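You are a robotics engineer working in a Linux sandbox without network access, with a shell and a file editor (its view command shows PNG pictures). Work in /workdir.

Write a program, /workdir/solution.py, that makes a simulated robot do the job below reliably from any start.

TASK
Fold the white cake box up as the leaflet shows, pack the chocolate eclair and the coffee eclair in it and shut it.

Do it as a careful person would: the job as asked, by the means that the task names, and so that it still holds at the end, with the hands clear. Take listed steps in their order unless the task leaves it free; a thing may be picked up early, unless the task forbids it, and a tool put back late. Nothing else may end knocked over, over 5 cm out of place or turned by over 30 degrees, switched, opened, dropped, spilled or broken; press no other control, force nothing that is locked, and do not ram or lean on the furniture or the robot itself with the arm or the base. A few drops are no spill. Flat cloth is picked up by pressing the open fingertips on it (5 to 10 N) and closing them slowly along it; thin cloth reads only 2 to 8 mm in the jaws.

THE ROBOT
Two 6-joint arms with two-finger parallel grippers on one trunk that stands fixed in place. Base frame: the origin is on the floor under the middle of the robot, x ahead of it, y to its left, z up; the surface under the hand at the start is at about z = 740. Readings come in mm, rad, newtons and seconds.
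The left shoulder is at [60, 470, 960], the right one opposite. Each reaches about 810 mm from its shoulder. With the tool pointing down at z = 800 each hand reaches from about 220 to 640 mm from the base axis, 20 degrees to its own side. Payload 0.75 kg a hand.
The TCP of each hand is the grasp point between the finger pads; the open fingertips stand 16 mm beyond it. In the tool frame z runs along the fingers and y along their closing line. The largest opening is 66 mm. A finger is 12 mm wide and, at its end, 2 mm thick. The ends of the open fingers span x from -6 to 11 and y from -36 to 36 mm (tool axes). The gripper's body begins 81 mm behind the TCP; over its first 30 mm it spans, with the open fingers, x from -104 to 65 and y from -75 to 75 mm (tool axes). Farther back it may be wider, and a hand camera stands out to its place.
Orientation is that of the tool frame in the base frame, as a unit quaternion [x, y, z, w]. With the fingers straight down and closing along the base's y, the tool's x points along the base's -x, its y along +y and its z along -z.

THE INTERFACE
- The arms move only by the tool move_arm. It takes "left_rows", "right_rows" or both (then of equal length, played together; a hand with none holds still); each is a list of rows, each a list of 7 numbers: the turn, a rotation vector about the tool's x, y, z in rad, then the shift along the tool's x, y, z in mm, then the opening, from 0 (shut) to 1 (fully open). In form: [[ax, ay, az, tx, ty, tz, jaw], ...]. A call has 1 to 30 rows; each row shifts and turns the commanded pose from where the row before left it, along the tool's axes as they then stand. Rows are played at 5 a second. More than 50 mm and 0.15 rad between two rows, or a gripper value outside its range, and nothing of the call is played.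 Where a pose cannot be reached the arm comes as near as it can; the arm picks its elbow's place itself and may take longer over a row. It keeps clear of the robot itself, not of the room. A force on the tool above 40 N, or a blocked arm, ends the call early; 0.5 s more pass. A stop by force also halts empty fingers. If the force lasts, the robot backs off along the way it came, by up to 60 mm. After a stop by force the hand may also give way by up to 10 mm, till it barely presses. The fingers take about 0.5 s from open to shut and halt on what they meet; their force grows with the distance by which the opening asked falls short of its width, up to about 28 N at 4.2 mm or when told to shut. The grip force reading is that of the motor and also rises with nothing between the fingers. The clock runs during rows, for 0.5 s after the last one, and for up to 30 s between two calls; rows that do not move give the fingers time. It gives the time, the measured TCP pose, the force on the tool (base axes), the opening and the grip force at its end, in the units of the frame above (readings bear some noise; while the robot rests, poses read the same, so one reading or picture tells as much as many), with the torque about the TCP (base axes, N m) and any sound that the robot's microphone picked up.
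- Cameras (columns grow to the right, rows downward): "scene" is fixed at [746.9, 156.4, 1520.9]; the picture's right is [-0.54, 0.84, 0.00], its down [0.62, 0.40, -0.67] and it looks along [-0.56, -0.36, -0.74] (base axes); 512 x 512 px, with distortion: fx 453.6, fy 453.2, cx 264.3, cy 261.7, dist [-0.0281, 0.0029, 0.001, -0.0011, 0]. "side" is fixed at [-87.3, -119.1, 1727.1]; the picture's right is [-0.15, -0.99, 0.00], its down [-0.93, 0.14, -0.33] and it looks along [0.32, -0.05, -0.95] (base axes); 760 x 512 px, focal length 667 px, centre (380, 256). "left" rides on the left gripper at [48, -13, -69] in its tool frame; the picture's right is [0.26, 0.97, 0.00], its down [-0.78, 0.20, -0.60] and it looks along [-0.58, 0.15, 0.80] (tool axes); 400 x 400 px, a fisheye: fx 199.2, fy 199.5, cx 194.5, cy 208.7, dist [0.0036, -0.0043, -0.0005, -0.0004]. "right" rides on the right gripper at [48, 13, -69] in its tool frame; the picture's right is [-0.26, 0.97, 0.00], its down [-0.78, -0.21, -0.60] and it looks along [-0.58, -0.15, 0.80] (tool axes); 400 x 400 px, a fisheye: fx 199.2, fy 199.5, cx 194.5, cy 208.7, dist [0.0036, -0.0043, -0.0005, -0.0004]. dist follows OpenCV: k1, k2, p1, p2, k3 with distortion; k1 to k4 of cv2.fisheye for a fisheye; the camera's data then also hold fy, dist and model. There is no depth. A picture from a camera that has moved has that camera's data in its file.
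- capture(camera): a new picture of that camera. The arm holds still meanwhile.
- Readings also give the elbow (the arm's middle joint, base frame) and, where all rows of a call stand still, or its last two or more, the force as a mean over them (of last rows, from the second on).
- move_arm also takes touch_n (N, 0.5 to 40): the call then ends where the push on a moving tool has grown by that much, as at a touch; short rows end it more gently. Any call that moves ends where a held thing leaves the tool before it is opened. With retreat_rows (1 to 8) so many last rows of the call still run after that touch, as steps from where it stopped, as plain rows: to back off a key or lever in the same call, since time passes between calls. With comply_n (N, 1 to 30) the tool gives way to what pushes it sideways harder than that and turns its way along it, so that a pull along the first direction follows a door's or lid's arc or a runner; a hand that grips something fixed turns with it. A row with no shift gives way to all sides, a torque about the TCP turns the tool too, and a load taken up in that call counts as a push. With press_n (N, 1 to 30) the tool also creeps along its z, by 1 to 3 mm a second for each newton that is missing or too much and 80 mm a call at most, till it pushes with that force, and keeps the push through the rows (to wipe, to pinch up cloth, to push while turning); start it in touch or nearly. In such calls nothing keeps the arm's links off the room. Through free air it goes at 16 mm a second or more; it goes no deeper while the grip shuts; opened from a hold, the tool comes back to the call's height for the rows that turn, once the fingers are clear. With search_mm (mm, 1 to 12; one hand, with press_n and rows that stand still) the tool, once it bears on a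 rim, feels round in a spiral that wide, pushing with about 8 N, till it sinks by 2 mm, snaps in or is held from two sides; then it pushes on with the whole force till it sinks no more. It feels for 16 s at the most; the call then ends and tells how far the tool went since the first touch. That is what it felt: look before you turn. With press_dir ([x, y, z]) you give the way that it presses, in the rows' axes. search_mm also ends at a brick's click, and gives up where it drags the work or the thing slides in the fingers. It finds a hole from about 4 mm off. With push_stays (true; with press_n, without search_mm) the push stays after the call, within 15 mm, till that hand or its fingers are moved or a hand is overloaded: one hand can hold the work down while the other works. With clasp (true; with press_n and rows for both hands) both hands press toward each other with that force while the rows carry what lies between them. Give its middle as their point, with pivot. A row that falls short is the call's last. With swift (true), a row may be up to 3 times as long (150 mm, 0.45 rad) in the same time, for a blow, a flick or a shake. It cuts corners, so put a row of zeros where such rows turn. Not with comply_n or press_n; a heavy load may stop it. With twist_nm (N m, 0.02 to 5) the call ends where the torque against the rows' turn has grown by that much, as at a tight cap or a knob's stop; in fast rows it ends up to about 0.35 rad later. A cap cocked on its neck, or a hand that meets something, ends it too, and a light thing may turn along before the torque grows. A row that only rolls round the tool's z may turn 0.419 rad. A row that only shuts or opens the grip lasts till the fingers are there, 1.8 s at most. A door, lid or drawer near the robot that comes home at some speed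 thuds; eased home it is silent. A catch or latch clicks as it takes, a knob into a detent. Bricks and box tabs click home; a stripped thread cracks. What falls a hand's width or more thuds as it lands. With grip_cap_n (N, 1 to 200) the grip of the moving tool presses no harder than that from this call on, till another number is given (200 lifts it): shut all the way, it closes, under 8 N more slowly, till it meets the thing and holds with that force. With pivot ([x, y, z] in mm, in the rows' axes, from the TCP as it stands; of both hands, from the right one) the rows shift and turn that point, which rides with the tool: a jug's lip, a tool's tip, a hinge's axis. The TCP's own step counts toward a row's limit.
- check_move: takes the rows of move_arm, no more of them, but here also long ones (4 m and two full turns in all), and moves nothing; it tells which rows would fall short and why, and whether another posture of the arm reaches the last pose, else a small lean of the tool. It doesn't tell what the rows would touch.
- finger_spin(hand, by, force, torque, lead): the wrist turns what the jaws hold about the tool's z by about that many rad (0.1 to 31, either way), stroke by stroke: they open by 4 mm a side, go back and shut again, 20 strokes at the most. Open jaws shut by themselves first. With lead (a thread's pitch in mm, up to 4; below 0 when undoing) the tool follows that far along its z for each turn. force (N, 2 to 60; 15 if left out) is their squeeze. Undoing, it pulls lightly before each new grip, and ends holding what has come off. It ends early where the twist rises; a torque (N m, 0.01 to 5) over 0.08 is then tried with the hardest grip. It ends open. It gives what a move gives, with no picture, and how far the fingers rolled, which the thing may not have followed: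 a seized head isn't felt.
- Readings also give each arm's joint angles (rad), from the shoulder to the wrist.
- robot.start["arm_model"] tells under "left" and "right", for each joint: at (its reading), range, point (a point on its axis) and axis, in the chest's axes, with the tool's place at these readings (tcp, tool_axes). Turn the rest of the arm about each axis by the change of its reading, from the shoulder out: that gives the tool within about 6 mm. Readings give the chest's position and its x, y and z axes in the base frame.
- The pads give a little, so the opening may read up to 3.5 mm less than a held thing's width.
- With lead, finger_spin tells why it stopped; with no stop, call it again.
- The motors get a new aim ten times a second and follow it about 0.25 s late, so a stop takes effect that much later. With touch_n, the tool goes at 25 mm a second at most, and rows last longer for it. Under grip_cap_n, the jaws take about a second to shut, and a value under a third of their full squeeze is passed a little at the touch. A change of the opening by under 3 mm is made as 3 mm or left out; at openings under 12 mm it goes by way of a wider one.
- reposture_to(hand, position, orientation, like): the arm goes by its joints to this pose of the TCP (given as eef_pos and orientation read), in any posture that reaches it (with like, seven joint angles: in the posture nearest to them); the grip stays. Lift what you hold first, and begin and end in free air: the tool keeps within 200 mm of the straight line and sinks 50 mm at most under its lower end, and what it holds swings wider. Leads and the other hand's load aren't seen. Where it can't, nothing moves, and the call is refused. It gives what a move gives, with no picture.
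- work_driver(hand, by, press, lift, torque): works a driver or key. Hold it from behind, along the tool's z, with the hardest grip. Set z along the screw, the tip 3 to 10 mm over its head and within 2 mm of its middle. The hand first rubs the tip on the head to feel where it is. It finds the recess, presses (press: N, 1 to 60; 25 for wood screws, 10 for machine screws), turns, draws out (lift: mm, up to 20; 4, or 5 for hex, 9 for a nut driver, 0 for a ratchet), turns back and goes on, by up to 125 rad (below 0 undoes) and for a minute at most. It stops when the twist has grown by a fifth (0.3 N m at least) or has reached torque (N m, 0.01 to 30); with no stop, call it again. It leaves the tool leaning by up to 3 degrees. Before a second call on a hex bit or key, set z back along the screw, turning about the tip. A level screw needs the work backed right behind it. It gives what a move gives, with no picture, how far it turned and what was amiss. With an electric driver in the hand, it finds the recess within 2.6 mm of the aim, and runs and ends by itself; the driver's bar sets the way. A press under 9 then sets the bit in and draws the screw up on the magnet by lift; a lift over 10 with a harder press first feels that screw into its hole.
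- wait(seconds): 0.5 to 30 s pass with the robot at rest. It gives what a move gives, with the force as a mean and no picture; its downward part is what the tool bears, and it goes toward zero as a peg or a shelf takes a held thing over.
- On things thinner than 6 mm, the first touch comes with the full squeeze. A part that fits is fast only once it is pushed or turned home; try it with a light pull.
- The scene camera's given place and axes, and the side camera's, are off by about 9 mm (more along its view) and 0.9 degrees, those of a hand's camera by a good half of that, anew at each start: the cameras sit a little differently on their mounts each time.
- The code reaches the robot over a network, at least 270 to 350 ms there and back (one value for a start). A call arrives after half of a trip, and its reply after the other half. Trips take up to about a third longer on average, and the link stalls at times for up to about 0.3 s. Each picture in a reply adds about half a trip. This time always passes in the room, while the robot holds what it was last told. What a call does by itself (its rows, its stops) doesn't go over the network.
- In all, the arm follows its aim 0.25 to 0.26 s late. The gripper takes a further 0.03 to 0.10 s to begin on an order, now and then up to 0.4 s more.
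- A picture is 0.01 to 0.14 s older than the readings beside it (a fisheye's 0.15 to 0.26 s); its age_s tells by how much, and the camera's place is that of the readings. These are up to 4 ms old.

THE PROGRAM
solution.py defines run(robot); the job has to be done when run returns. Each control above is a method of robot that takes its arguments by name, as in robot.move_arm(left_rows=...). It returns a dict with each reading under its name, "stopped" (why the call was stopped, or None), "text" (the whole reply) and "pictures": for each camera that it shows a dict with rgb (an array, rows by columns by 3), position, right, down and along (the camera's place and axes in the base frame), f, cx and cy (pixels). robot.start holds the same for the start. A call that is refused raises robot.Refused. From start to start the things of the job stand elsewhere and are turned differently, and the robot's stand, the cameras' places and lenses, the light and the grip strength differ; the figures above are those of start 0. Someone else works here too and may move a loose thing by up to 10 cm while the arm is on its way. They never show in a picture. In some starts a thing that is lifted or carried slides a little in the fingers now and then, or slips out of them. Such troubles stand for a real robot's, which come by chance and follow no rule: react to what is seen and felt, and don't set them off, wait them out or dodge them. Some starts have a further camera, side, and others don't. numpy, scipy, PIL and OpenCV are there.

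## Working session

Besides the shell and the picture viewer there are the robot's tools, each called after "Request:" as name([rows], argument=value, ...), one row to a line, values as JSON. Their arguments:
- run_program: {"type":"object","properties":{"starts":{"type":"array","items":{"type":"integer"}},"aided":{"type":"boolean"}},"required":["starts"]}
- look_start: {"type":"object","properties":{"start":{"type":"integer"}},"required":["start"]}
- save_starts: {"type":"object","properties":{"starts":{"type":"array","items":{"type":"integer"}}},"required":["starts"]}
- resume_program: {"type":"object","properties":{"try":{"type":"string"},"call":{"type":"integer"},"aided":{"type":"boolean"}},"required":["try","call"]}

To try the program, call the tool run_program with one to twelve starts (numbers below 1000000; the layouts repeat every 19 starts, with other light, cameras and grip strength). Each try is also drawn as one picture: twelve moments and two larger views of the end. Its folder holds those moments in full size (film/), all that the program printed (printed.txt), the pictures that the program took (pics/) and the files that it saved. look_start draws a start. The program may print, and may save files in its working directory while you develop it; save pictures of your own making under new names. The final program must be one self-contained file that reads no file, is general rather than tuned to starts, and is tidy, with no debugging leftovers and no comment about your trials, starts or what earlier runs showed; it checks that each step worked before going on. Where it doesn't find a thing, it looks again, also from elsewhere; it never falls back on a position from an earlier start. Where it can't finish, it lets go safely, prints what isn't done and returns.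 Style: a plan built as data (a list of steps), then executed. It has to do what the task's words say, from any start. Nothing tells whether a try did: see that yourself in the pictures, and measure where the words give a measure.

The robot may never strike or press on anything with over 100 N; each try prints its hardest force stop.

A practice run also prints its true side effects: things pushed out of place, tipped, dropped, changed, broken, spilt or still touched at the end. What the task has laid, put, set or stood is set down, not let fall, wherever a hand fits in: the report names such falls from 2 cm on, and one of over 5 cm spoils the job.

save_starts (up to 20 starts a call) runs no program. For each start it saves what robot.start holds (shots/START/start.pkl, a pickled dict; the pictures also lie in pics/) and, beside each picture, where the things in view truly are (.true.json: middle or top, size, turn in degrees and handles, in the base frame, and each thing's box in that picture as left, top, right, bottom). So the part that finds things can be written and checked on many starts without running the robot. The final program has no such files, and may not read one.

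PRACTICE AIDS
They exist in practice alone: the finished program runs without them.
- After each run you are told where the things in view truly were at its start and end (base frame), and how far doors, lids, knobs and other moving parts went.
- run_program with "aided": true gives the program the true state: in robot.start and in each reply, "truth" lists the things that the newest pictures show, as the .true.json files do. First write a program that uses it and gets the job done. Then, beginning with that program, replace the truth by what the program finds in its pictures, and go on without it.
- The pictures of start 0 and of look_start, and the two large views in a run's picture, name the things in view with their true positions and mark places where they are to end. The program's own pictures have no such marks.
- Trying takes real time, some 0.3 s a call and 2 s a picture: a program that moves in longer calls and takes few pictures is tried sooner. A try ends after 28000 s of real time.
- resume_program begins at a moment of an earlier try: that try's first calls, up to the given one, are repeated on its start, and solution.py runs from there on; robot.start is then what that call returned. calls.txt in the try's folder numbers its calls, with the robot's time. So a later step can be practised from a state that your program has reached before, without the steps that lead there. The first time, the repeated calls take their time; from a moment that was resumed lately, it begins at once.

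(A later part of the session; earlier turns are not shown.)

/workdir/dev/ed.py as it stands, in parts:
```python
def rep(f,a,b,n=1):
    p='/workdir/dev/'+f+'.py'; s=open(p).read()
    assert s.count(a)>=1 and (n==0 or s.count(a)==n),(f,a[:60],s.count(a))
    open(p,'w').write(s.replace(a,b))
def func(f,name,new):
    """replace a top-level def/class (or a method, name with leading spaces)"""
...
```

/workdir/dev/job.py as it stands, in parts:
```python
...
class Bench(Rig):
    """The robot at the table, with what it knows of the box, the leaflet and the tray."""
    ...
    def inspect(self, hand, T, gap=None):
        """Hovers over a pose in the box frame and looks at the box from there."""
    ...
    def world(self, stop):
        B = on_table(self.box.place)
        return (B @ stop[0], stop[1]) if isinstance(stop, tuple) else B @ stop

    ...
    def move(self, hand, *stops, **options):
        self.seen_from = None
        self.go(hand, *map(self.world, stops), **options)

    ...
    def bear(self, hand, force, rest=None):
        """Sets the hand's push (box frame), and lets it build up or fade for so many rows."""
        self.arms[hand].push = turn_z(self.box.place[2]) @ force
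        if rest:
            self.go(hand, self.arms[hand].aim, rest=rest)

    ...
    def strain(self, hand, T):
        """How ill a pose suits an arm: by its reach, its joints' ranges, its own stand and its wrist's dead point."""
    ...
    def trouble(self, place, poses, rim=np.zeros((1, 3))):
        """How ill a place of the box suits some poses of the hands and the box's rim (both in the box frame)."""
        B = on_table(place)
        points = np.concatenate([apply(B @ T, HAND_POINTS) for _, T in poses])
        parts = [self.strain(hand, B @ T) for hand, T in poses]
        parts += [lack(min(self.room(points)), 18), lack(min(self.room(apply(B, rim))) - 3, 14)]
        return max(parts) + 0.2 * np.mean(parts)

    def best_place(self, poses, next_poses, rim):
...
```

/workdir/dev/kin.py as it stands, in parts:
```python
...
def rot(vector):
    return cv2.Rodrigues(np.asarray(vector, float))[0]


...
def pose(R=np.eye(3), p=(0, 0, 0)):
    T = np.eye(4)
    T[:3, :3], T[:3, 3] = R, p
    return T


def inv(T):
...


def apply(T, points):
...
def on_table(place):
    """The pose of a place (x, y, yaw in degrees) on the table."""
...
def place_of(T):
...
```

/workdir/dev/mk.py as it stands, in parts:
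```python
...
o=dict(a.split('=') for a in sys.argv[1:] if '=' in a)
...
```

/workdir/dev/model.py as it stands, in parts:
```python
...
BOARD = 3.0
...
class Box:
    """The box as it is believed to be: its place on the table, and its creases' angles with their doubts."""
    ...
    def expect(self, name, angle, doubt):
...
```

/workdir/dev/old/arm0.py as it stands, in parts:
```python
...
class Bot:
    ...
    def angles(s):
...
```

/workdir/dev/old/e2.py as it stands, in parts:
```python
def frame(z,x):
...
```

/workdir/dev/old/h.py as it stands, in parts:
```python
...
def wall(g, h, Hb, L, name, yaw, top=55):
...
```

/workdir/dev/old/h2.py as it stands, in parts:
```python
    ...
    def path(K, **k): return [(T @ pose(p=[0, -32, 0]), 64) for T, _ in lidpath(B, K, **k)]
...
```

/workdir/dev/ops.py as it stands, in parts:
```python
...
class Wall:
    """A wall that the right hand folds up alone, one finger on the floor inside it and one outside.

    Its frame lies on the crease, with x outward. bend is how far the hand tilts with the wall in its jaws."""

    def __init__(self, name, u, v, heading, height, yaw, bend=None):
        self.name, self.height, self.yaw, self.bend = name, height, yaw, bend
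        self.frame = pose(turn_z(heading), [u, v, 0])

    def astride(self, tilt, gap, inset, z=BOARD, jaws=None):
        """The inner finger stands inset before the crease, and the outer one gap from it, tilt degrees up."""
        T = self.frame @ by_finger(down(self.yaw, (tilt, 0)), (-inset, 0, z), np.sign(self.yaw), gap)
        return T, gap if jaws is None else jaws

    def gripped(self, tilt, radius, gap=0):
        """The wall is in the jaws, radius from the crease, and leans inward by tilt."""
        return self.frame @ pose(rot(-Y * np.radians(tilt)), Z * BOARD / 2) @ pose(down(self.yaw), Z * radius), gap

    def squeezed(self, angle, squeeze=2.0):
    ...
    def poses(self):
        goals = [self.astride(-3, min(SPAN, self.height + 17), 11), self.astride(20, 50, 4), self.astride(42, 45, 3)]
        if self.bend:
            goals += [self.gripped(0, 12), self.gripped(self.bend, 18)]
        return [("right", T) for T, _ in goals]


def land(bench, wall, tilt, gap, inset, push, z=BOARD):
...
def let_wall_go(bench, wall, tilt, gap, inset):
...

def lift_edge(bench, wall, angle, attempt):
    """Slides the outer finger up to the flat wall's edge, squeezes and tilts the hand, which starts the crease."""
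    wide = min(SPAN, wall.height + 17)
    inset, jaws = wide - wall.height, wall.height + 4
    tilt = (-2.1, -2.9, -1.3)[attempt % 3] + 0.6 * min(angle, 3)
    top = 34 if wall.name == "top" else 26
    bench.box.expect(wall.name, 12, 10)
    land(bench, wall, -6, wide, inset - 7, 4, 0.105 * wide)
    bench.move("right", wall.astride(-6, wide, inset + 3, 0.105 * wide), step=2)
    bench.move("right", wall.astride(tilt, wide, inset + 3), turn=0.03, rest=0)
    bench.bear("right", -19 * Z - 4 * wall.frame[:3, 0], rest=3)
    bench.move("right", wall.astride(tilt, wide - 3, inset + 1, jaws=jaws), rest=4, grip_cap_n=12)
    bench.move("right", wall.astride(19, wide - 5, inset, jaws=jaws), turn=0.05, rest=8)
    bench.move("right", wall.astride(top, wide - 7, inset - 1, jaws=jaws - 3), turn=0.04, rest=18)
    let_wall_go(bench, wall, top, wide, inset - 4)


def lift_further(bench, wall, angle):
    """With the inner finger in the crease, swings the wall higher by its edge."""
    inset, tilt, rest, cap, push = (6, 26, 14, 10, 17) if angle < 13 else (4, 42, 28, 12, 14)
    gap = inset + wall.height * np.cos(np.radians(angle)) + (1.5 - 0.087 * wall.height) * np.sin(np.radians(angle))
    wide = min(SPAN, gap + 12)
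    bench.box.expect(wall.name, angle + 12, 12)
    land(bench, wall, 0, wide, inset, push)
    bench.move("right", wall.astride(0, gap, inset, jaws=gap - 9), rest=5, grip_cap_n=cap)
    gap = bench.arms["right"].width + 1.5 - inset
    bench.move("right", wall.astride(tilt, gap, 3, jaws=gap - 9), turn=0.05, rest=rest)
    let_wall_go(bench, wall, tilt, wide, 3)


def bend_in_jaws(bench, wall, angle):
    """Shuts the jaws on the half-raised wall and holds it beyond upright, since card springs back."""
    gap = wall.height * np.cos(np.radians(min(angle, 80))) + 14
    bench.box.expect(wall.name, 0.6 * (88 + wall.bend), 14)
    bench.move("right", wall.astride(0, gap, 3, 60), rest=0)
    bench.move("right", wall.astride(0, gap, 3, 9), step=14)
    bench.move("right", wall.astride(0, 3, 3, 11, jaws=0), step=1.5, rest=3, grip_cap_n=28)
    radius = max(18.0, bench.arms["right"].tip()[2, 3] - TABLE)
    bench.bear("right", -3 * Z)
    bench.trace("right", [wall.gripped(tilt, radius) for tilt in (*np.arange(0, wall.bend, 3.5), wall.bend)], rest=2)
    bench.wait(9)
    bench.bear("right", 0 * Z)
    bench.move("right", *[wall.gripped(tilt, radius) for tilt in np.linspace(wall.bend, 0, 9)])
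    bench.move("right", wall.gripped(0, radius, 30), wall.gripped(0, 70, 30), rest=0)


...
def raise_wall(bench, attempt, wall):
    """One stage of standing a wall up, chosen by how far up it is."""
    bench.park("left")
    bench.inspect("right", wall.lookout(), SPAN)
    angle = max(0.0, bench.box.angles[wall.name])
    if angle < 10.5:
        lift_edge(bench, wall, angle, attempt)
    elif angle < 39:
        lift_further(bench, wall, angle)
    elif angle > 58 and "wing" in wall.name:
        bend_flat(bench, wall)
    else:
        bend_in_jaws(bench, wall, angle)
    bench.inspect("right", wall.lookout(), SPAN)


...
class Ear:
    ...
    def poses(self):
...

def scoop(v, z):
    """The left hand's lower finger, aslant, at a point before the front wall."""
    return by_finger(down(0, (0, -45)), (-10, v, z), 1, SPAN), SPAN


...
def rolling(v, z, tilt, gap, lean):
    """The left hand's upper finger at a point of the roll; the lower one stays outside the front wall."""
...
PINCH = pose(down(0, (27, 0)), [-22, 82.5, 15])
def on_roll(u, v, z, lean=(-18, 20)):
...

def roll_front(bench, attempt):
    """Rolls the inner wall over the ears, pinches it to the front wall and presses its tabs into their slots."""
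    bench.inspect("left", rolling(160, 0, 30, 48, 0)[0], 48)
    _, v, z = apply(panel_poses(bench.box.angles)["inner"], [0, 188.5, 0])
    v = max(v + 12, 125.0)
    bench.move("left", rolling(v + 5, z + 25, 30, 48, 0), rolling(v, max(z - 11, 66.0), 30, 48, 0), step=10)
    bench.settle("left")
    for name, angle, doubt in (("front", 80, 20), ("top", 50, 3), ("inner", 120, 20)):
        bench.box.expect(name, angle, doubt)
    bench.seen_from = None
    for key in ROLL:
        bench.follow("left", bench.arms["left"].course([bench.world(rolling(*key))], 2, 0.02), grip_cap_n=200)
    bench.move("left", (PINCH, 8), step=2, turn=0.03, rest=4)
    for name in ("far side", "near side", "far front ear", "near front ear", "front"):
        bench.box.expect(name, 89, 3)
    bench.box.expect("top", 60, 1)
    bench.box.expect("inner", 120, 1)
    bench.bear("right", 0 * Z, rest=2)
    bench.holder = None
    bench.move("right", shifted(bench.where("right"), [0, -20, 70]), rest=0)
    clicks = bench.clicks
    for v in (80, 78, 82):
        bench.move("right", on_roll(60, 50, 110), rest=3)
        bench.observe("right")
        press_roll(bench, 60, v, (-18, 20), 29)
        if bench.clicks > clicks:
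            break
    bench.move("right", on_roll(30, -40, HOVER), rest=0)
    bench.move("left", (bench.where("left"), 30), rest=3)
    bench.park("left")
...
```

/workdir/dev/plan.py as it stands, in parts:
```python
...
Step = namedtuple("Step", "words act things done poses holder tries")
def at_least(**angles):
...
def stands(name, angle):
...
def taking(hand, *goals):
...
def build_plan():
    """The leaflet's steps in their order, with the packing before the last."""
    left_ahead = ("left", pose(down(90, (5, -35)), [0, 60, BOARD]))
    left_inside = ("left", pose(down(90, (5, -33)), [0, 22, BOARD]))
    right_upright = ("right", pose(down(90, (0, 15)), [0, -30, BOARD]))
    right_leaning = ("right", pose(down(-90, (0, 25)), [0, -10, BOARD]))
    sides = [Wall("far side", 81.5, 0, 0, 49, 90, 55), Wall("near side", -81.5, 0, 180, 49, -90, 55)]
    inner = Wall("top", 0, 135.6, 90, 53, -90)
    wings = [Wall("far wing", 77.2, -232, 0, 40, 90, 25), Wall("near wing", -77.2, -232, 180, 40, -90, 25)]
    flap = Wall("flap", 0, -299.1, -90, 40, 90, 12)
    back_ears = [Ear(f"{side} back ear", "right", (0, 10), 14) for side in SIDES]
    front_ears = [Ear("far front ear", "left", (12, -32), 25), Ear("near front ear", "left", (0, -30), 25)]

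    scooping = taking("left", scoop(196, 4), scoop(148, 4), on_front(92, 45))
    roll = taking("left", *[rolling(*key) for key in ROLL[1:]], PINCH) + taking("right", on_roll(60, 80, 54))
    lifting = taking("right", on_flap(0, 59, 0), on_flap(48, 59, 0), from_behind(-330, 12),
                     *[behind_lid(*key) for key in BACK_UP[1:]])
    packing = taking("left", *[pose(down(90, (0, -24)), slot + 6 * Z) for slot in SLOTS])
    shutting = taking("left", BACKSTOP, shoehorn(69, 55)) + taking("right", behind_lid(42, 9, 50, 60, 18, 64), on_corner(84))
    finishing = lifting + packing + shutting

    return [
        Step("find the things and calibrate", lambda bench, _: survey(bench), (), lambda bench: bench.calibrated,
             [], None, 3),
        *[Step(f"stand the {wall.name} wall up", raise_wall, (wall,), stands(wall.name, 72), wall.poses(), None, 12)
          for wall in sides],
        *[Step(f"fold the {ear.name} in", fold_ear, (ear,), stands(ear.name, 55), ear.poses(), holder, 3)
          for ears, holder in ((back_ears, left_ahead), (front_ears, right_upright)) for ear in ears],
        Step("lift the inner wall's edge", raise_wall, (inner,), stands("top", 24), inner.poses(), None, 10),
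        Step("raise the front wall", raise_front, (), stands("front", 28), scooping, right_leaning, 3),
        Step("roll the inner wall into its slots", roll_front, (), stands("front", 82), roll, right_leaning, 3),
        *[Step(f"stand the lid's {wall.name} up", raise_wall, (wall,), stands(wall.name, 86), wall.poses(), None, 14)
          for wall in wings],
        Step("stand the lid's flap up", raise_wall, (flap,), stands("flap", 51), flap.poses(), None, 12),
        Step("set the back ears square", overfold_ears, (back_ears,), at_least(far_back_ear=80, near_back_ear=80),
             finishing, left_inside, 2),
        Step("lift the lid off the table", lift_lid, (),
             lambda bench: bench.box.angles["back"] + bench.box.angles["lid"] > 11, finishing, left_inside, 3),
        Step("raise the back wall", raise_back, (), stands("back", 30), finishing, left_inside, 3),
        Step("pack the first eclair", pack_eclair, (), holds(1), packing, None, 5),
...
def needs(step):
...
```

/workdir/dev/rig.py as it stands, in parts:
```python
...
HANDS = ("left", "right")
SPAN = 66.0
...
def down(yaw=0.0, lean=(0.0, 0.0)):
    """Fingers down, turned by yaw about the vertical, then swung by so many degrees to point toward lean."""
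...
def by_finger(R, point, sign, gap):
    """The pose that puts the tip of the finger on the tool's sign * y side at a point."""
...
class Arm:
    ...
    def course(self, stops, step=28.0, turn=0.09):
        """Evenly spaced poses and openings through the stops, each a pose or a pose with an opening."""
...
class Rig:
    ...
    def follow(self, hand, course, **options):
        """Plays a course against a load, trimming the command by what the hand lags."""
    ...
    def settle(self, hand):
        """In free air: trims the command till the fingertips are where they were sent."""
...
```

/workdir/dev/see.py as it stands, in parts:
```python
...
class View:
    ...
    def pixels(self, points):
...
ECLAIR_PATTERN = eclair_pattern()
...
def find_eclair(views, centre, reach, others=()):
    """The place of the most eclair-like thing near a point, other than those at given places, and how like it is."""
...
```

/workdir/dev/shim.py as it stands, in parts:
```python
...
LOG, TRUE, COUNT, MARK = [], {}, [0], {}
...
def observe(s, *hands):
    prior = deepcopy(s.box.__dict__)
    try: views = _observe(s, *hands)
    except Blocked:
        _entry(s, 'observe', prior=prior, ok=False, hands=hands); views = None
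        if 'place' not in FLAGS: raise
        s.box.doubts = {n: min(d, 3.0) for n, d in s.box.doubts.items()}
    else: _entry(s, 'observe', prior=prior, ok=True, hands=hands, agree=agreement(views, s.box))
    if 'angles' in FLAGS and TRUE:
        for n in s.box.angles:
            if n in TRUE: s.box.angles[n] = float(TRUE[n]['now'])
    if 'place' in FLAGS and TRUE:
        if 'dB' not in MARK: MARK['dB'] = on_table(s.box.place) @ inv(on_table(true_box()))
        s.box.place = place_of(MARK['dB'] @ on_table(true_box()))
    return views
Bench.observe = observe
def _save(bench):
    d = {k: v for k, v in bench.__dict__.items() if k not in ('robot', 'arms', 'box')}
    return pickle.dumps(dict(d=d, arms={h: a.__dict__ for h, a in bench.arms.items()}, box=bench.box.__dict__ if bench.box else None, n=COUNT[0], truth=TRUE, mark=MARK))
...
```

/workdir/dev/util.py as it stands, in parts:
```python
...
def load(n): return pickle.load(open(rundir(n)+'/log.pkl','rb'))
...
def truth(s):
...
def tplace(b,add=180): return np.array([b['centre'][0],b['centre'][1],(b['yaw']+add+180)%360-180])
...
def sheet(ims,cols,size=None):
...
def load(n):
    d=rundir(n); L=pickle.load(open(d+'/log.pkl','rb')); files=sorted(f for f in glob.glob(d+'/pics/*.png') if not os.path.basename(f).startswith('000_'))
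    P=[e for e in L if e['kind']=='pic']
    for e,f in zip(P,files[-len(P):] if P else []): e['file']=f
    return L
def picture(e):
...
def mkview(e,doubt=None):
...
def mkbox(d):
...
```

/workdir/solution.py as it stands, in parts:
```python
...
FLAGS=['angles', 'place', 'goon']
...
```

View /workdir/v/m.png

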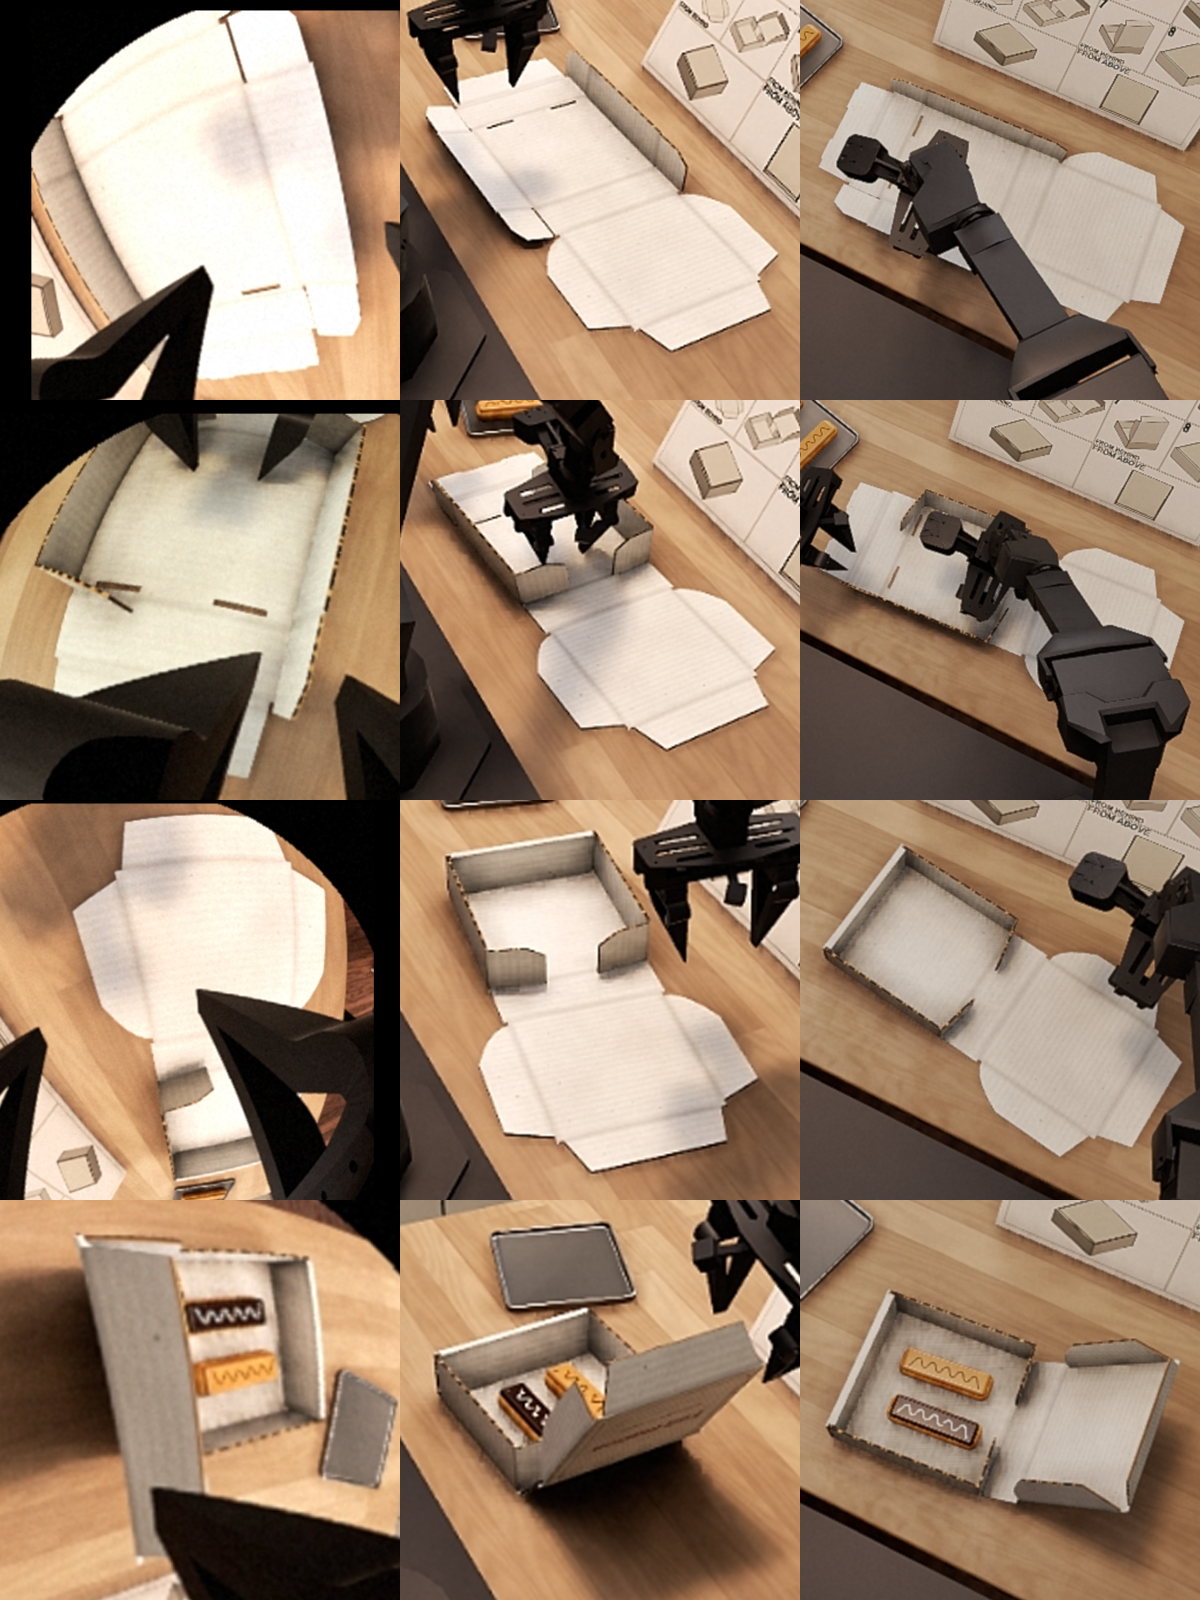

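```bash
cd /workdir/dev; python lg.py 70.2 410 500 | grep -vE "OBS|inspect|park" | cut -c1-170; echo; python lg.py 70.7 545 605 | grep -E "raise_front" | cut -c1-170
```

```text
410 settle:508 r 80,-3,26 e-3,-3,-2 w30 F-4,-2,3    
411 settle:508 r 81,-1,26 e-2,-1,-2 w30 F-9,-7,2    
412 carry:1103 r 83,-1,26 e-1,-1,-2 w2 F-8,-5,3 fs=89 ffe=84 374,-172,3  
413 carry:1104 r 83,-0,29 e1,-1,1 w2 F-11,-12,2  385,-154,-9 t1 
414 settle:508 r 84,-0,29 e2,0,1 w2 F-10,-9,2  385,-153,-9 t1 
415 settle:508   t1 
416 carry:1107 r 84,-0,28 e2,-0,-0 w30 F-4,-5,3 fs=84 ffe=79   
427 hold:1017 r 0,-14,16 e0,-4,3 w51 F-1,-1,4    
428 hold:1018 r -1,-16,5 e-1,-6,2 w51 F-7,-7,7    
429 hold:1020 r -1,-16,4 e-0,-5,1 w51 F-4,-5,24  386,-152,-9  
429 attempt roll the inner wall into its slots 
434 roll_front:1441 l -14,176,59 e1,2,0 w50 F-3,3,4    
435 settle:508 l -14,173,58 e1,-1,-0 w50 F3,-2,3    
436 roll_front:1447 l -14,162,60 e1,1,-1 w50 F-10,7,2    
437 roll_front:1447 l -13,148,64 e2,1,1 w50 F-12,9,3 fs=82 nfe=70 fr=47   
438 roll_front:1447 l -14,134,66 e1,0,1 w50 F-11,9,3 ffe=82 nfe=75 fr=56 top=32   
439 roll_front:1447 l -14,122,67 e1,1,-1 w50 F-11,10,2 fs=80 ffe=84 nfe=79 fr=64 top=34   
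440 roll_front:1447 l -15,108,67 e1,2,-0 w50 F-12,11,2 ffe=86 nfe=83 fr=73 387,-152,-9  
441 roll_front:1447 l -15,95,67 e1,2,-0 w49 F-14,13,2 ffe=88 nfe=89 fr=82 top=36   
442 roll_front:1447 l -14,88,67 e2,1,-0 w49 F-13,15,3 ffe=90 nfe=95 fr=87   
443 roll_front:1447 l -14,76,61 e2,-3,5 w46 F-12,13,4 ns=75 ffe=97 nfe=104 fr=91 top=45 in=15   
444 roll_front:1447 l -14,72,53 e2,1,6 w46 F-13,18,9 ns=78 nfe=108 in=33   
445 roll_front:1447 l -13,67,45 e2,-3,11 w40 F-11,14,16 fs=82 ns=84 in=53   
446 roll_front:1447 l -16,70,27 e-0,-0,-5 w37 F-1,2,7 fs=87 ns=87 ffe=93 nfe=93 top=67 in=62   
447 roll_front:1447 l -17,74,20 e-1,-0,-2 w28 F3,-2,7 ffe=89 nfe=89 fr=88 top=77 in=73   
448 roll_front:1447 l -17,78,16 e-1,-1,-3 w18 F-6,9,5 fs=88 ns=88 top=79 in=88   
449 roll_front:1447 l -18,80,16 e-2,-2,-2 w13 F-6,12,4 top=72 in=100   
450 roll_front:1448 l -17,81,16 e4,-1,1 w10 F-4,10,4 r -1,-16,4 e-0,-4,1 w51 F-1,-2,23 fr=90 top=70 in=109 386,-151,-8  
451 roll_front:1453 l -16,81,17 e4,-0,2 w10 F-3,8,6 r -1,-17,4 e-1,-4,1 w51 F2,1,2  386,-150,-8  
452 roll_front:1455 l -17,81,17 e3,0,2 w10 F-4,6,5 r -0,-35,75 e1,-2,2 w51 F8,8,-6    
453 roll_front:1458 r 60,43,111 e-1,-4,1 w0 F-14,-11,0    
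457 press_roll:1428 l -17,81,16 e3,0,1 w9 F-1,5,6 r 58,75,69 e-2,-5,1 w0 F-13,-12,3    
458 settle:508 r 61,80,68 e1,-0,0 w0 F-14,-14,1    
459 press_roll:1430 r 61,80,55 e1,-0,1 w0 F-1,-2,4    
460 press_roll:1431 r 62,80,51 e1,-0,-3 w0 F8,5,30 top=85 in=96 385,-150,-8   heard: click, click
461 press_roll:1432 r 62,79,51 e1,-1,-3 w0 F-3,-4,3    
462 press_roll:1433 r 62,80,74 e1,-0,-1 w0 F0,0,-7    
463 roll_front:1463 r 34,-41,115 e3,-2,0 w0 F5,4,-5    
464 roll_front:1464 l -23,81,11 e-3,-0,-4 w30 F-5,11,4    
472 press_roll:1428 r -1,77,71 e-1,-3,3 w0 F1,3,5    
473 settle:508 r -0,78,67 e-0,-2,-1 w0 F-3,-4,3    
474 settle:508 r -1,78,65 e-1,-2,-3 w0 F-9,-16,1    
475 press_roll:1430 r -0,79,53 e-0,-1,-1 w0 F-2,-3,4    
476 press_roll:1431 r -0,79,50 e-0,-1,-4 w0 F-3,-5,29 top=87 in=92   
477 press_roll:1432    
478 press_roll:1433 r -0,80,74 e-0,0,-1 w0 F0,-0,-7    
483 acted  
484 act:1867    
484 attempt stand the lid's far wing up 
490 land:1235 r 93,-238,60 e-2,-6,3 w57 F-10,-4,3    
491 land:1236 r 95,-237,16 e-0,-5,4 w57 F2,1,4    
492 settle:508 r 93,-235,11 e-3,-3,-1 w57 F-5,-1,5    
493 settle:508 r 93,-233,10 e-3,-1,-2 w57 F-7,-4,2    
494 land:1238 r 94,-232,2 e-2,-0,-1 w57 F-5,-2,4    
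495 land:1239 r 95,-232,2 e-1,-0,-1 w57 F-2,-1,8    
496 lift_edge:1256 r 92,-230,2 e2,1,-1 w57 F14,5,-5  385,-150,-9  
497 lift_edge:1257 r 91,-231,1 e1,0,-1 w57 F11,3,-4  385,-149,-9  
498 lift_edge:1258 r 91,-231,1 e0,0,-1 w57 F12,3,10  384,-149,-9  
499 lift_edge:1259    
500 lift_edge:1260 r 82,-231,9 e-7,0,-3 w43 F0,0,12  385,-149,-9  

550 raise_front:1403 l -13,172,36 e-3,-1,1 w66 F-0,2,4    
553 raise_front:1405 l -9,125,28 e1,0,1 w66 F-10,12,6    
554 raise_front:1406 l 4,100,69 e14,11,0 w66 F-15,17,5 fr=19 top=43 in=56   
555 raise_front:1406 l 4,72,78 e14,8,8 w66 F-14,19,8 ffe=81 nfe=88 fr=46 top=55   
556 raise_front:1407 l 4,72,78 e14,7,8 w66 F-8,12,6  362,-216,-7  
557 raise_front:1408 l 1,103,65 e12,4,10 w66 F16,-12,-3 nfe=64 fr=15 top=50 in=52   
558 raise_front:1409 l -8,163,71 e2,0,2 w66 F13,-12,-9 fr=25 top=30 in=32   
565 raise_front:1403 l -12,171,36 e-2,-1,1 w66 F3,-2,3    
567 raise_front:1405 l -4,131,30 e6,7,2 w66 F-11,14,9 ns=72 nfe=71 fr=47 top=49 in=45   
568 raise_front:1406 l -3,99,65 e7,10,-4 w66 F-12,16,4 nfe=68 fr=43 top=32 in=33   
569 raise_front:1406 l 6,74,79 e16,10,9 w66 F-12,16,7 fs=80 ffe=86 nfe=83 fr=73   
570 raise_front:1407 l 3,72,81 e13,8,10 w66 F-10,15,8 fr=75   
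571 raise_front:1408 l -2,103,59 e8,6,5 w66 F14,-12,-4 ffe=81 nfe=64 fr=36   
572 raise_front:1409 l -9,162,67 e1,0,-2 w66 F12,-12,-8 fr=34 top=30   
```

```bash
cd /workdir; cat > /tmp/a.py <<'E'
exec(open('/workdir/dev/util.py').read())
L=load('70.12')
P=[e for e in L if e['kind']=='pic' and any(s.startswith('pack_eclair') for s in e['stack'])]
print([(e['n'],e['cam'],e['stack'][2]) for e in P[:6]])
print({k:(v['centre'],v.get('yaw')) for k,v in P[0]['truth'].items() if 'clair' in k or 'tray' in k}, P[0]['tray'])
ims=[]
for e in P[:2]:
    v=mkview(e)
    pl,sc=find_eclair([v],e['tray'][:2],(120,120)); print(pl,sc)
    im=v.picture['rgb'][:,:,::-1].copy()
    for q,w in zip(v.pixels(apply(on_table(pl),ECLAIR_PATTERN[0])),ECLAIR_PATTERN[1]): cv2.circle(im,tuple(q.round().astype(int)),1,(0,255,0) if w>0 else (255,0,0),-1)
    ims+=[im,cv2.cvtColor((255*v.pastry).astype('u1'),cv2.COLOR_GRAY2BGR)]
sheet(ims,4)
E
python /tmp/a.py
```

```text
[(1287, 'left', 'pack_eclair:1661'), (1289, 'left', 'act:1871'), (1299, 'left', 'pack_eclair:1661'), (1301, 'left', 'act:1871'), (1311, 'left', 'pack_eclair:1661'), (1313, 'left', 'act:1871')]
{'chocolate eclair': ([365.0, 324.0, 756.0], -164.0), 'coffee eclair': ([292.0, 302.0, 756.0], -164.0), 'small baking tray': ([328.0, 313.0, 745.0], -164.0)} [324.1 312.4  16.1]
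[277.  356.  -10.7] 0.12858755665978316
[437.  360.4 -38.7] 0.4451152836707861
```

View /workdir/v/m.png

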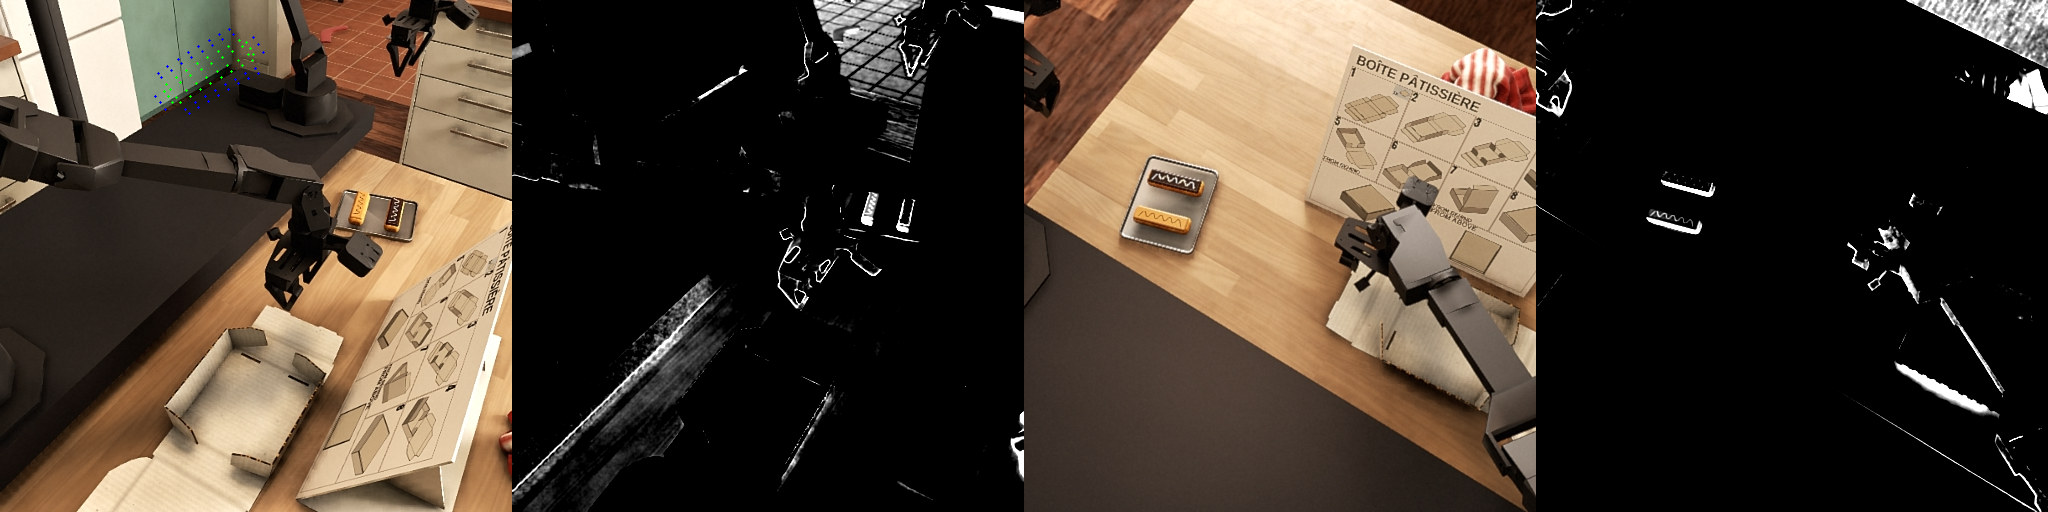

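```bash
cd /workdir; ls runs/070_start12/pics/*.png | wc -l; ls runs/070_start12/pics/*.png | xargs -n1 basename | awk 'NR<10 || NR%40==0' | tr '\n' ' '; ls runs/070_start12/pics/*.png | xargs -n1 basename | sort -n | tail -3; sed -n 15,26p runs/070_start12/calls.txt;  ls runs/070_start5/pics/*.png | wc -l;
```

```text
442
000_left.png 000_right.png 000_scene.png 000_side.png 007_scene.png 008_side.png 009_left.png 010_right.png 013_right.png 100_side.png 1186_right.png 1315_scene.png 1393_left.png 1487_scene.png 211_right.png 365_scene.png 514_side.png 671_side.png 826_right.png 985_right.png 1568_right.png
1569_scene.png
1570_side.png
15 39.2 s move_arm
16 40.3 s move_arm
17 40.6 s capture
18 46.0 s move_arm
19 46.4 s capture
20 51.3 s move_arm
21 51.7 s capture
22 58.8 s move_arm
23 60.5 s move_arm
24 64.8 s move_arm
25 65.2 s capture
26 68.4 s move_arm
356
```

```bash
cd /workdir; python - <<'E'
import re
s=open('dev/util.py').read()
s=s.replace("files=sorted(f for f in glob.glob(d+'/pics/*.png') if not os.path.basename(f).startswith('000_'))","files=sorted((f for f in glob.glob(d+'/pics/*.png') if not os.path.basename(f).startswith('000_')),key=lambda f:int(os.path.basename(f).split('_')[0]))")
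open('dev/util.py','w').write(s)
E
cat > /tmp/a.py <<'E'
exec(open('/workdir/dev/util.py').read())
L=load('70.12')
P=[e for e in L if e['kind']=='pic' and any(s.startswith('pack_eclair') for s in e['stack'])]
ims=[]
for e in P[:2]:
    v=mkview(e)
    pl,sc=find_eclair([v],e['tray'][:2],(120,120)); print(pl,sc,e['file'][-20:])
    im=v.picture['rgb'][:,:,::-1].copy()
    for q,w in zip(v.pixels(apply(on_table(pl),ECLAIR_PATTERN[0])),ECLAIR_PATTERN[1]): cv2.circle(im,tuple(q.round().astype(int)),1,(0,255,0) if w>0 else (255,0,0),-1)
    ims+=[im,cv2.cvtColor((255*v.pastry).astype('u1'),cv2.COLOR_GRAY2BGR)]
sheet(ims,4)
E
python /tmp/a.py
```

```text
[292.1 288.4  20. ] 0.7173687919704733 2/pics/1323_left.png
[404.1 433.3 -41.3] 0.7727401645265912 2/pics/1325_left.png
```

View /workdir/v/m.png

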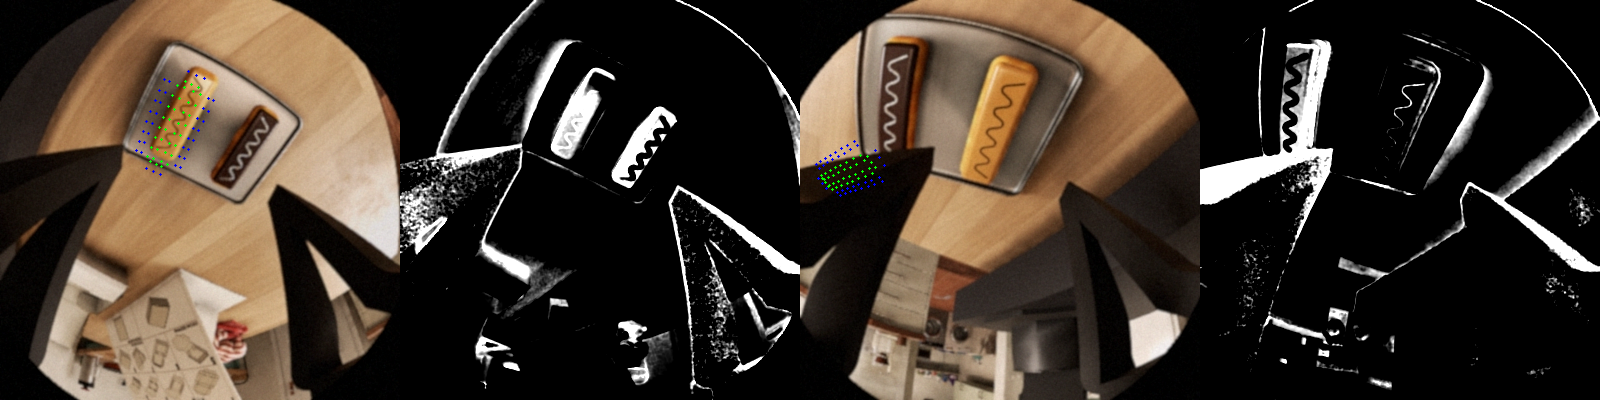

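```bash
cd /workdir/dev; cat ed.py; cat > /tmp/e.py <<'E'
exec(open('/workdir/dev/ed.py').read())
rep('ops','''    Its frame lies on the crease, with x outward. bend is how far the hand tilts with the wall in its jaws."""

    def __init__(self, name, u, v, heading, height, yaw, bend=None):
        self.name, self.height, self.yaw, self.bend = name, height, yaw, bend
''','''    Its frame lies on the crease, with x outward. bend is how far the hand tilts with the wall in its jaws,
    and rise how far the front wall is taken along meanwhile."""

    def __init__(self, name, u, v, heading, height, yaw, bend, rise=0):
        self.name, self.height, self.yaw, self.bend, self.rise = name, height, yaw, bend, rise
''')
rep('ops','''        return self.frame @ pose(rot(-Y * np.radians(tilt)), Z * BOARD / 2) @ pose(down(self.yaw), Z * radius), gap
''','''        crease = 49 * (rot(-Y * np.radians(self.rise * tilt / self.bend)) @ X - X) + Z * BOARD / 2
        return self.frame @ pose(rot(-Y * np.radians(tilt)), crease) @ pose(down(self.yaw), Z * radius), gap
''')
rep('ops','''        goals = [self.astride(-3, min(SPAN, self.height + 17), 11), self.astride(20, 50, 4), self.astride(42, 45, 3)]
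        if self.bend:
            goals += [self.gripped(0, 12), self.gripped(self.bend, 18)]
''','''        goals = [self.astride(-3, min(SPAN, self.height + 17), 11), self.astride(20, 50, 4), self.astride(42, 45, 3),
                 self.gripped(0, 12), self.gripped(self.bend, 18)]
''')
func('ops','lift_edge','''def lift_edge(bench, wall, angle, attempt):
    """Slides the outer finger up to the flat wall's edge, squeezes and tilts the hand, which starts the crease."""
    height = wall.height
    wide = min(SPAN, height + 17)
    inset, top = wide - height, (42, 32)[attempt % 2]
    tilt = (-2.1, -2.9, -1.3)[attempt % 3] + 0.6 * min(angle, 3)
    bench.box.expect(wall.name, 16, 12)
    land(bench, wall, -6, wide, inset - 7, 4, 0.105 * wide)
    bench.move("right", wall.astride(-6, wide, inset + 3, 0.105 * wide), step=2)
    bench.move("right", wall.astride(tilt, wide, inset + 3), turn=0.03, rest=0)
    bench.bear("right", -19 * Z - 4 * wall.frame[:3, 0], rest=3)
    bench.move("right", wall.astride(tilt, wide - 3, inset + 1, jaws=height + 4), rest=4, grip_cap_n=12)
    bench.move("right", wall.astride(19, wide - 5, inset, jaws=height + 4), turn=0.05, rest=8)
    bench.bear("right", -16 * Z)
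    bench.move("right", wall.astride(22, height + 3, 5, jaws=height - 6), step=2, rest=2)
    bench.move("right", wall.astride(top, height + 1, 3, jaws=height - 6), turn=0.05, rest=22)
    let_wall_go(bench, wall, top, wide, 3)
''')
func('ops','lift_further','''def lift_further(bench, wall, angle):
    """With the inner finger in the crease, swings the wall higher by its edge."""
    gap = 4 + wall.height * np.cos(np.radians(angle)) + (1.5 - 0.087 * wall.height) * np.sin(np.radians(angle))
    wide = min(SPAN, gap + 12)
    bench.box.expect(wall.name, angle + 12, 12)
    land(bench, wall, 0, wide, 4, 14)
    bench.move("right", wall.astride(0, gap, 4, jaws=gap - 9), rest=5, grip_cap_n=12)
    gap = bench.arms["right"].width - 2.5
    bench.move("right", wall.astride(42, gap, 3, jaws=gap - 9), turn=0.05, rest=28)
    let_wall_go(bench, wall, 42, wide, 3)
''')
rep('ops','''    bench.box.expect(wall.name, 0.6 * (88 + wall.bend), 14)
''','''    bench.box.expect(wall.name, 0.6 * (88 + wall.bend - wall.rise), 14)
    if wall.rise:
        bench.box.expect("front", 0.55 * wall.rise, 10)
''')
rep('ops','if angle < 10.5:','if angle < 13:')
s=open('/workdir/dev/ops.py').read()
a,b=s.index('def scoop(v, z):'),s.index('PINCH = ')
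s=s[:a]+'''def scoop(v, z, tilt=45, gap=SPAN, lean=0):
    """The left hand, aslant, with its lower finger at a point before the front wall and the other over it."""
    return by_finger(down(0, (lean, -tilt)), (-12, v, z), 1, gap), gap


def on_front(angle):
    c, s = np.cos(np.radians(angle)), np.sin(np.radians(angle))
    return scoop(86.6 + 38 * c + 1.5 * s, max(4.5, 1.5 + 38 * s - 1.5 * c))


ROLL = [(89, 38, 45, 48, 0), (88.5, 32, 30, 42, 3), (88, 26, 18, 37, 10), (88, 19, 14, 29, 14), (88, 17, 10, 18, 18),
        (88, 17, 6, 11, 22)]
'''+s[b:]
a,b=s.index('def roll_front('),s.index('    bench.move("left", (PINCH, 8)')
s=s[:a]+'''def roll_front(bench, attempt):
    """Swings the front wall up, rolls the inner wall over the ears and presses its tabs into their slots."""
    bench.inspect("left", scoop(170, 0)[0], SPAN)
    front, clicks = bench.box.angles["front"], bench.clicks
    first = max(5.0, front - 14)
    v, z = 99 + 49 * np.cos(np.radians(front)), max(4.5, 38 * np.sin(np.radians(first)))
    for name, angle, doubt in (("front", 50, 20), ("top", 70, 25), ("inner", 0, 0)):
        bench.box.expect(name, angle, doubt)
    bench.move("left", scoop(v + 45, z + 45), rest=0, grip_cap_n=200)
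    bench.move("left", scoop(v + 6, z + 6), step=12)
    bench.settle("left")
    bench.move("left", scoop(v, z), on_front(first), step=3)
    bench.follow("left", [bench.world(on_front(angle)) for angle in np.arange(first, 89, 3)], patience=1)
    for key in ROLL:
        bench.follow("left", bench.arms["left"].course([bench.world(scoop(*key))], 2, 0.025), patience=1)
'''+s[b:]
s=s.replace('''    clicks = bench.clicks
    for v in (80, 78, 82):''','''    for v in (80, 78, 82):''')
open('/workdir/dev/ops.py','w').write(s)
rep('plan','inner = Wall("top", 0, 135.6, 90, 53, -90)','inner = Wall("top", 0, 135.6, 90, 53, -90, 55, rise=35)')
rep('plan','''    scooping = taking("left", scoop(196, 4), scoop(148, 4), on_front(92, 45))
    roll = taking("left", *[rolling(*key) for key in ROLL[1:]], PINCH) + taking("right", on_roll(60, 80, 54))
''','''    rolling = (taking("left", scoop(150, 4), on_front(5), on_front(88), *[scoop(*key) for key in ROLL], PINCH)
               + taking("right", on_roll(60, 80, 54)))
''')
rep('plan','''        Step("lift the inner wall's edge", raise_wall, (inner,), stands("top", 24), inner.poses(), None, 10),
        Step("raise the front wall", raise_front, (), stands("front", 28), scooping, right_leaning, 3),
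        Step("roll the inner wall into its slots", roll_front, (), stands("front", 82), roll, right_leaning, 3),
''','''        Step("lift the front wall", raise_wall, (inner,), at_least(top=50, front=12), inner.poses(), None, 14),
        Step("roll the inner wall into its slots", roll_front, (), stands("front", 82), rolling, right_leaning, 3),
''')
rep('shim','''            if n in TRUE: s.box.angles[n] = float(TRUE[n]['now'])
''','''            if n in TRUE: s.box.angles[n] = float(TRUE[n]['now'])
        if s.box.angles['front'] < 75: s.box.angles['top'] += 0.87 * s.box.angles['inner']; s.box.angles['inner'] = 0.0
''')
rep('shim','def _save(bench):','''_find_eclair = find_eclair
def find_eclair(views, centre, reach, others=()):
    found = _find_eclair(views, centre, reach, others)
    LOG.append(dict(kind='eclair', n=COUNT[0], t=MARK.get('t', 0), truth=dict(TRUE), box=None, found=found, args=(centre, reach, list(others))))
    if 'eclair' not in FLAGS: return found
    ps = [place_of(MARK['dB'] @ on_table([*t['centre'][:2], (t['yaw'] + 90) % 180 - 90])) for n, t in TRUE.items() if 'eclair' in n]
    ps = [p for p in ps if np.all(np.abs(p[:2] - np.array(centre[:2])) < np.array(reach) + 10) and all(np.linalg.norm(p[:2] - o[:2]) > 20 for o in others)]
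    return (min(ps, key=lambda p: np.linalg.norm(p[:2] - found[0][:2])), 0.9) if ps else (found[0], 0.0)
def _save(bench):''')
E
python /tmp/e.py && python mk.py flags=angles,place,eclair && python - <<'E'
exec(open('/workdir/dev/util.py').read())
P=build_plan(); print([(i,s.words[:20]) for i,s in enumerate(P)])
class R:
    start=start(0)
b=Bench(R())
for s in range(19):
    t=truth(s); b.box=Box(tplace(t['white cake box'])); 
    lf=[v for k,v in t.items() if 'leaflet' in k][0]; tr=[v for k,v in t.items() if 'tray' in k][0]
    if s==0: print(lf,tr)
    break
E
```

```text
def rep(f,a,b,n=1):
    p='/workdir/dev/'+f+'.py'; s=open(p).read()
    assert s.count(a)>=1 and (n==0 or s.count(a)==n),(f,a[:60],s.count(a))
    open(p,'w').write(s.replace(a,b))
def func(f,name,new):
    """replace a top-level def/class (or a method, name with leading spaces)"""
    import re
    p='/workdir/dev/'+f+'.py'; L=open(p).read().split('\n'); ind=len(name)-len(name.lstrip())
    i=[k for k,l in enumerate(L) if re.match(' '*ind+r'(def|class) '+name.strip()+r'\b',l)]; assert len(i)==1,(name,i); i=i[0]
    j=i+1
    while j<len(L) and (not L[j].strip() or len(L[j])-len(L[j].lstrip())>ind): j+=1
    while not L[j-1].strip(): j-=1
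    open(p,'w').write('\n'.join(L[:i]+(new.strip('\n').split('\n') if new else [])+L[j+(0 if new else 2-(ind>0)):]))
[(0, 'find the things and '), (1, 'stand the far side w'), (2, 'stand the near side '), (3, 'fold the far back ea'), (4, 'fold the near back e'), (5, 'fold the far front e'), (6, 'fold the near front '), (7, 'lift the front wall'), (8, 'roll the inner wall '), (9, "stand the lid's far "), (10, "stand the lid's near"), (11, "stand the lid's flap"), (12, 'set the back ears sq'), (13, 'lift the lid off the'), (14, 'raise the back wall'), (15, 'pack the first eclai'), (16, 'pack the second ecla'), (17, 'shut the lid')]
{'name': 'cake box leaflet', 'centre': [586.0, -262.0, 873.0], 'size': [420.0, 193.0, 265.0], 'yaw': -87.0, 'tilt': 0, 'foot_top_z': [740.0, 1005.0], 'box': [-17, 151, 139, 327]} {'name': 'small baking tray', 'centre': [258.0, 120.0, 745.0], 'size': [170.0, 140.0, 10.0], 'yaw': -162.0, 'tilt': 0, 'foot_top_z': [740.0, 750.0], 'box': [199, 57, 288, 151]}
```

```bash
cd /workdir/dev; cat > /tmp/a.py <<'E'
exec(open('/workdir/dev/util.py').read())
P=build_plan()
class R:
    start=start(0)
for r in (2,5,7,12):
    L=load(f'70.{r}'); e=[e for e in L if e['kind']=='attempt' and e['step']==7][0]; st=pickle.loads(e['state'])
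    b=Bench(R()); b.__dict__.update(st['d']); b.box=mkbox(st['box'])
    for h in HANDS: b.arms[h].__dict__.update(st['arms'][h])
    rim=apply(inv(on_table(b.box.place)),b.box.rim())[::3]
    for k in (7,8):
        pl=b.best_place(needs(P[k]),needs(P[k+1]),rim)
        print(r,k,b.box.place,round(b.trouble(b.box.place,needs(P[k])),2),pl,round(b.trouble(pl,needs(P[k])),2),np.round([b.strain(h,on_table(pl)@T) for h,T in needs(P[k])],1))
E
python /tmp/a.py
```

```text
2 7 [ 373.6 -155.6    4.3] 0.0 [ 354.  -157.    -3.5] 0.0 [0. 0. 0. 0. 0.]
2 8 [ 373.6 -155.6    4.3] 0.38 [ 384. -153.   -6.] 0.01 [0. 0. 0. 0. 0. 0. 0. 0. 0. 0. 0. 0.]
5 7 [ 340.7 -211.7   -9.1] 0.0 [ 384. -223.    0.] 0.0 [0. 0. 0. 0. 0.]
5 8 [ 340.7 -211.7   -9.1] 21.52 [ 339.  -197.    -9.5] 1.06 [0.  0.  0.  0.  0.  0.2 0.2 0.2 0.3 1.  0.  0. ]
7 7 [ 365.4 -184.6   -7. ] 0.0 [ 354.  -157.    -3.5] 0.0 [0. 0. 0. 0. 0.]
7 8 [ 365.4 -184.6   -7. ] 1.25 [ 354.  -153.    -8.5] 0.01 [0. 0. 0. 0. 0. 0. 0. 0. 0. 0. 0. 0.]
12 7 [ 365.4 -152.5    3. ] 0.0 [ 351.  -157.    -3.5] 0.0 [0. 0. 0. 0. 0.]
12 8 [ 365.4 -152.5    3. ] 0.28 [ 351. -157.   -6.] 0.0 [0. 0. 0. 0. 0. 0. 0. 0. 0. 0. 0. 0.]
```

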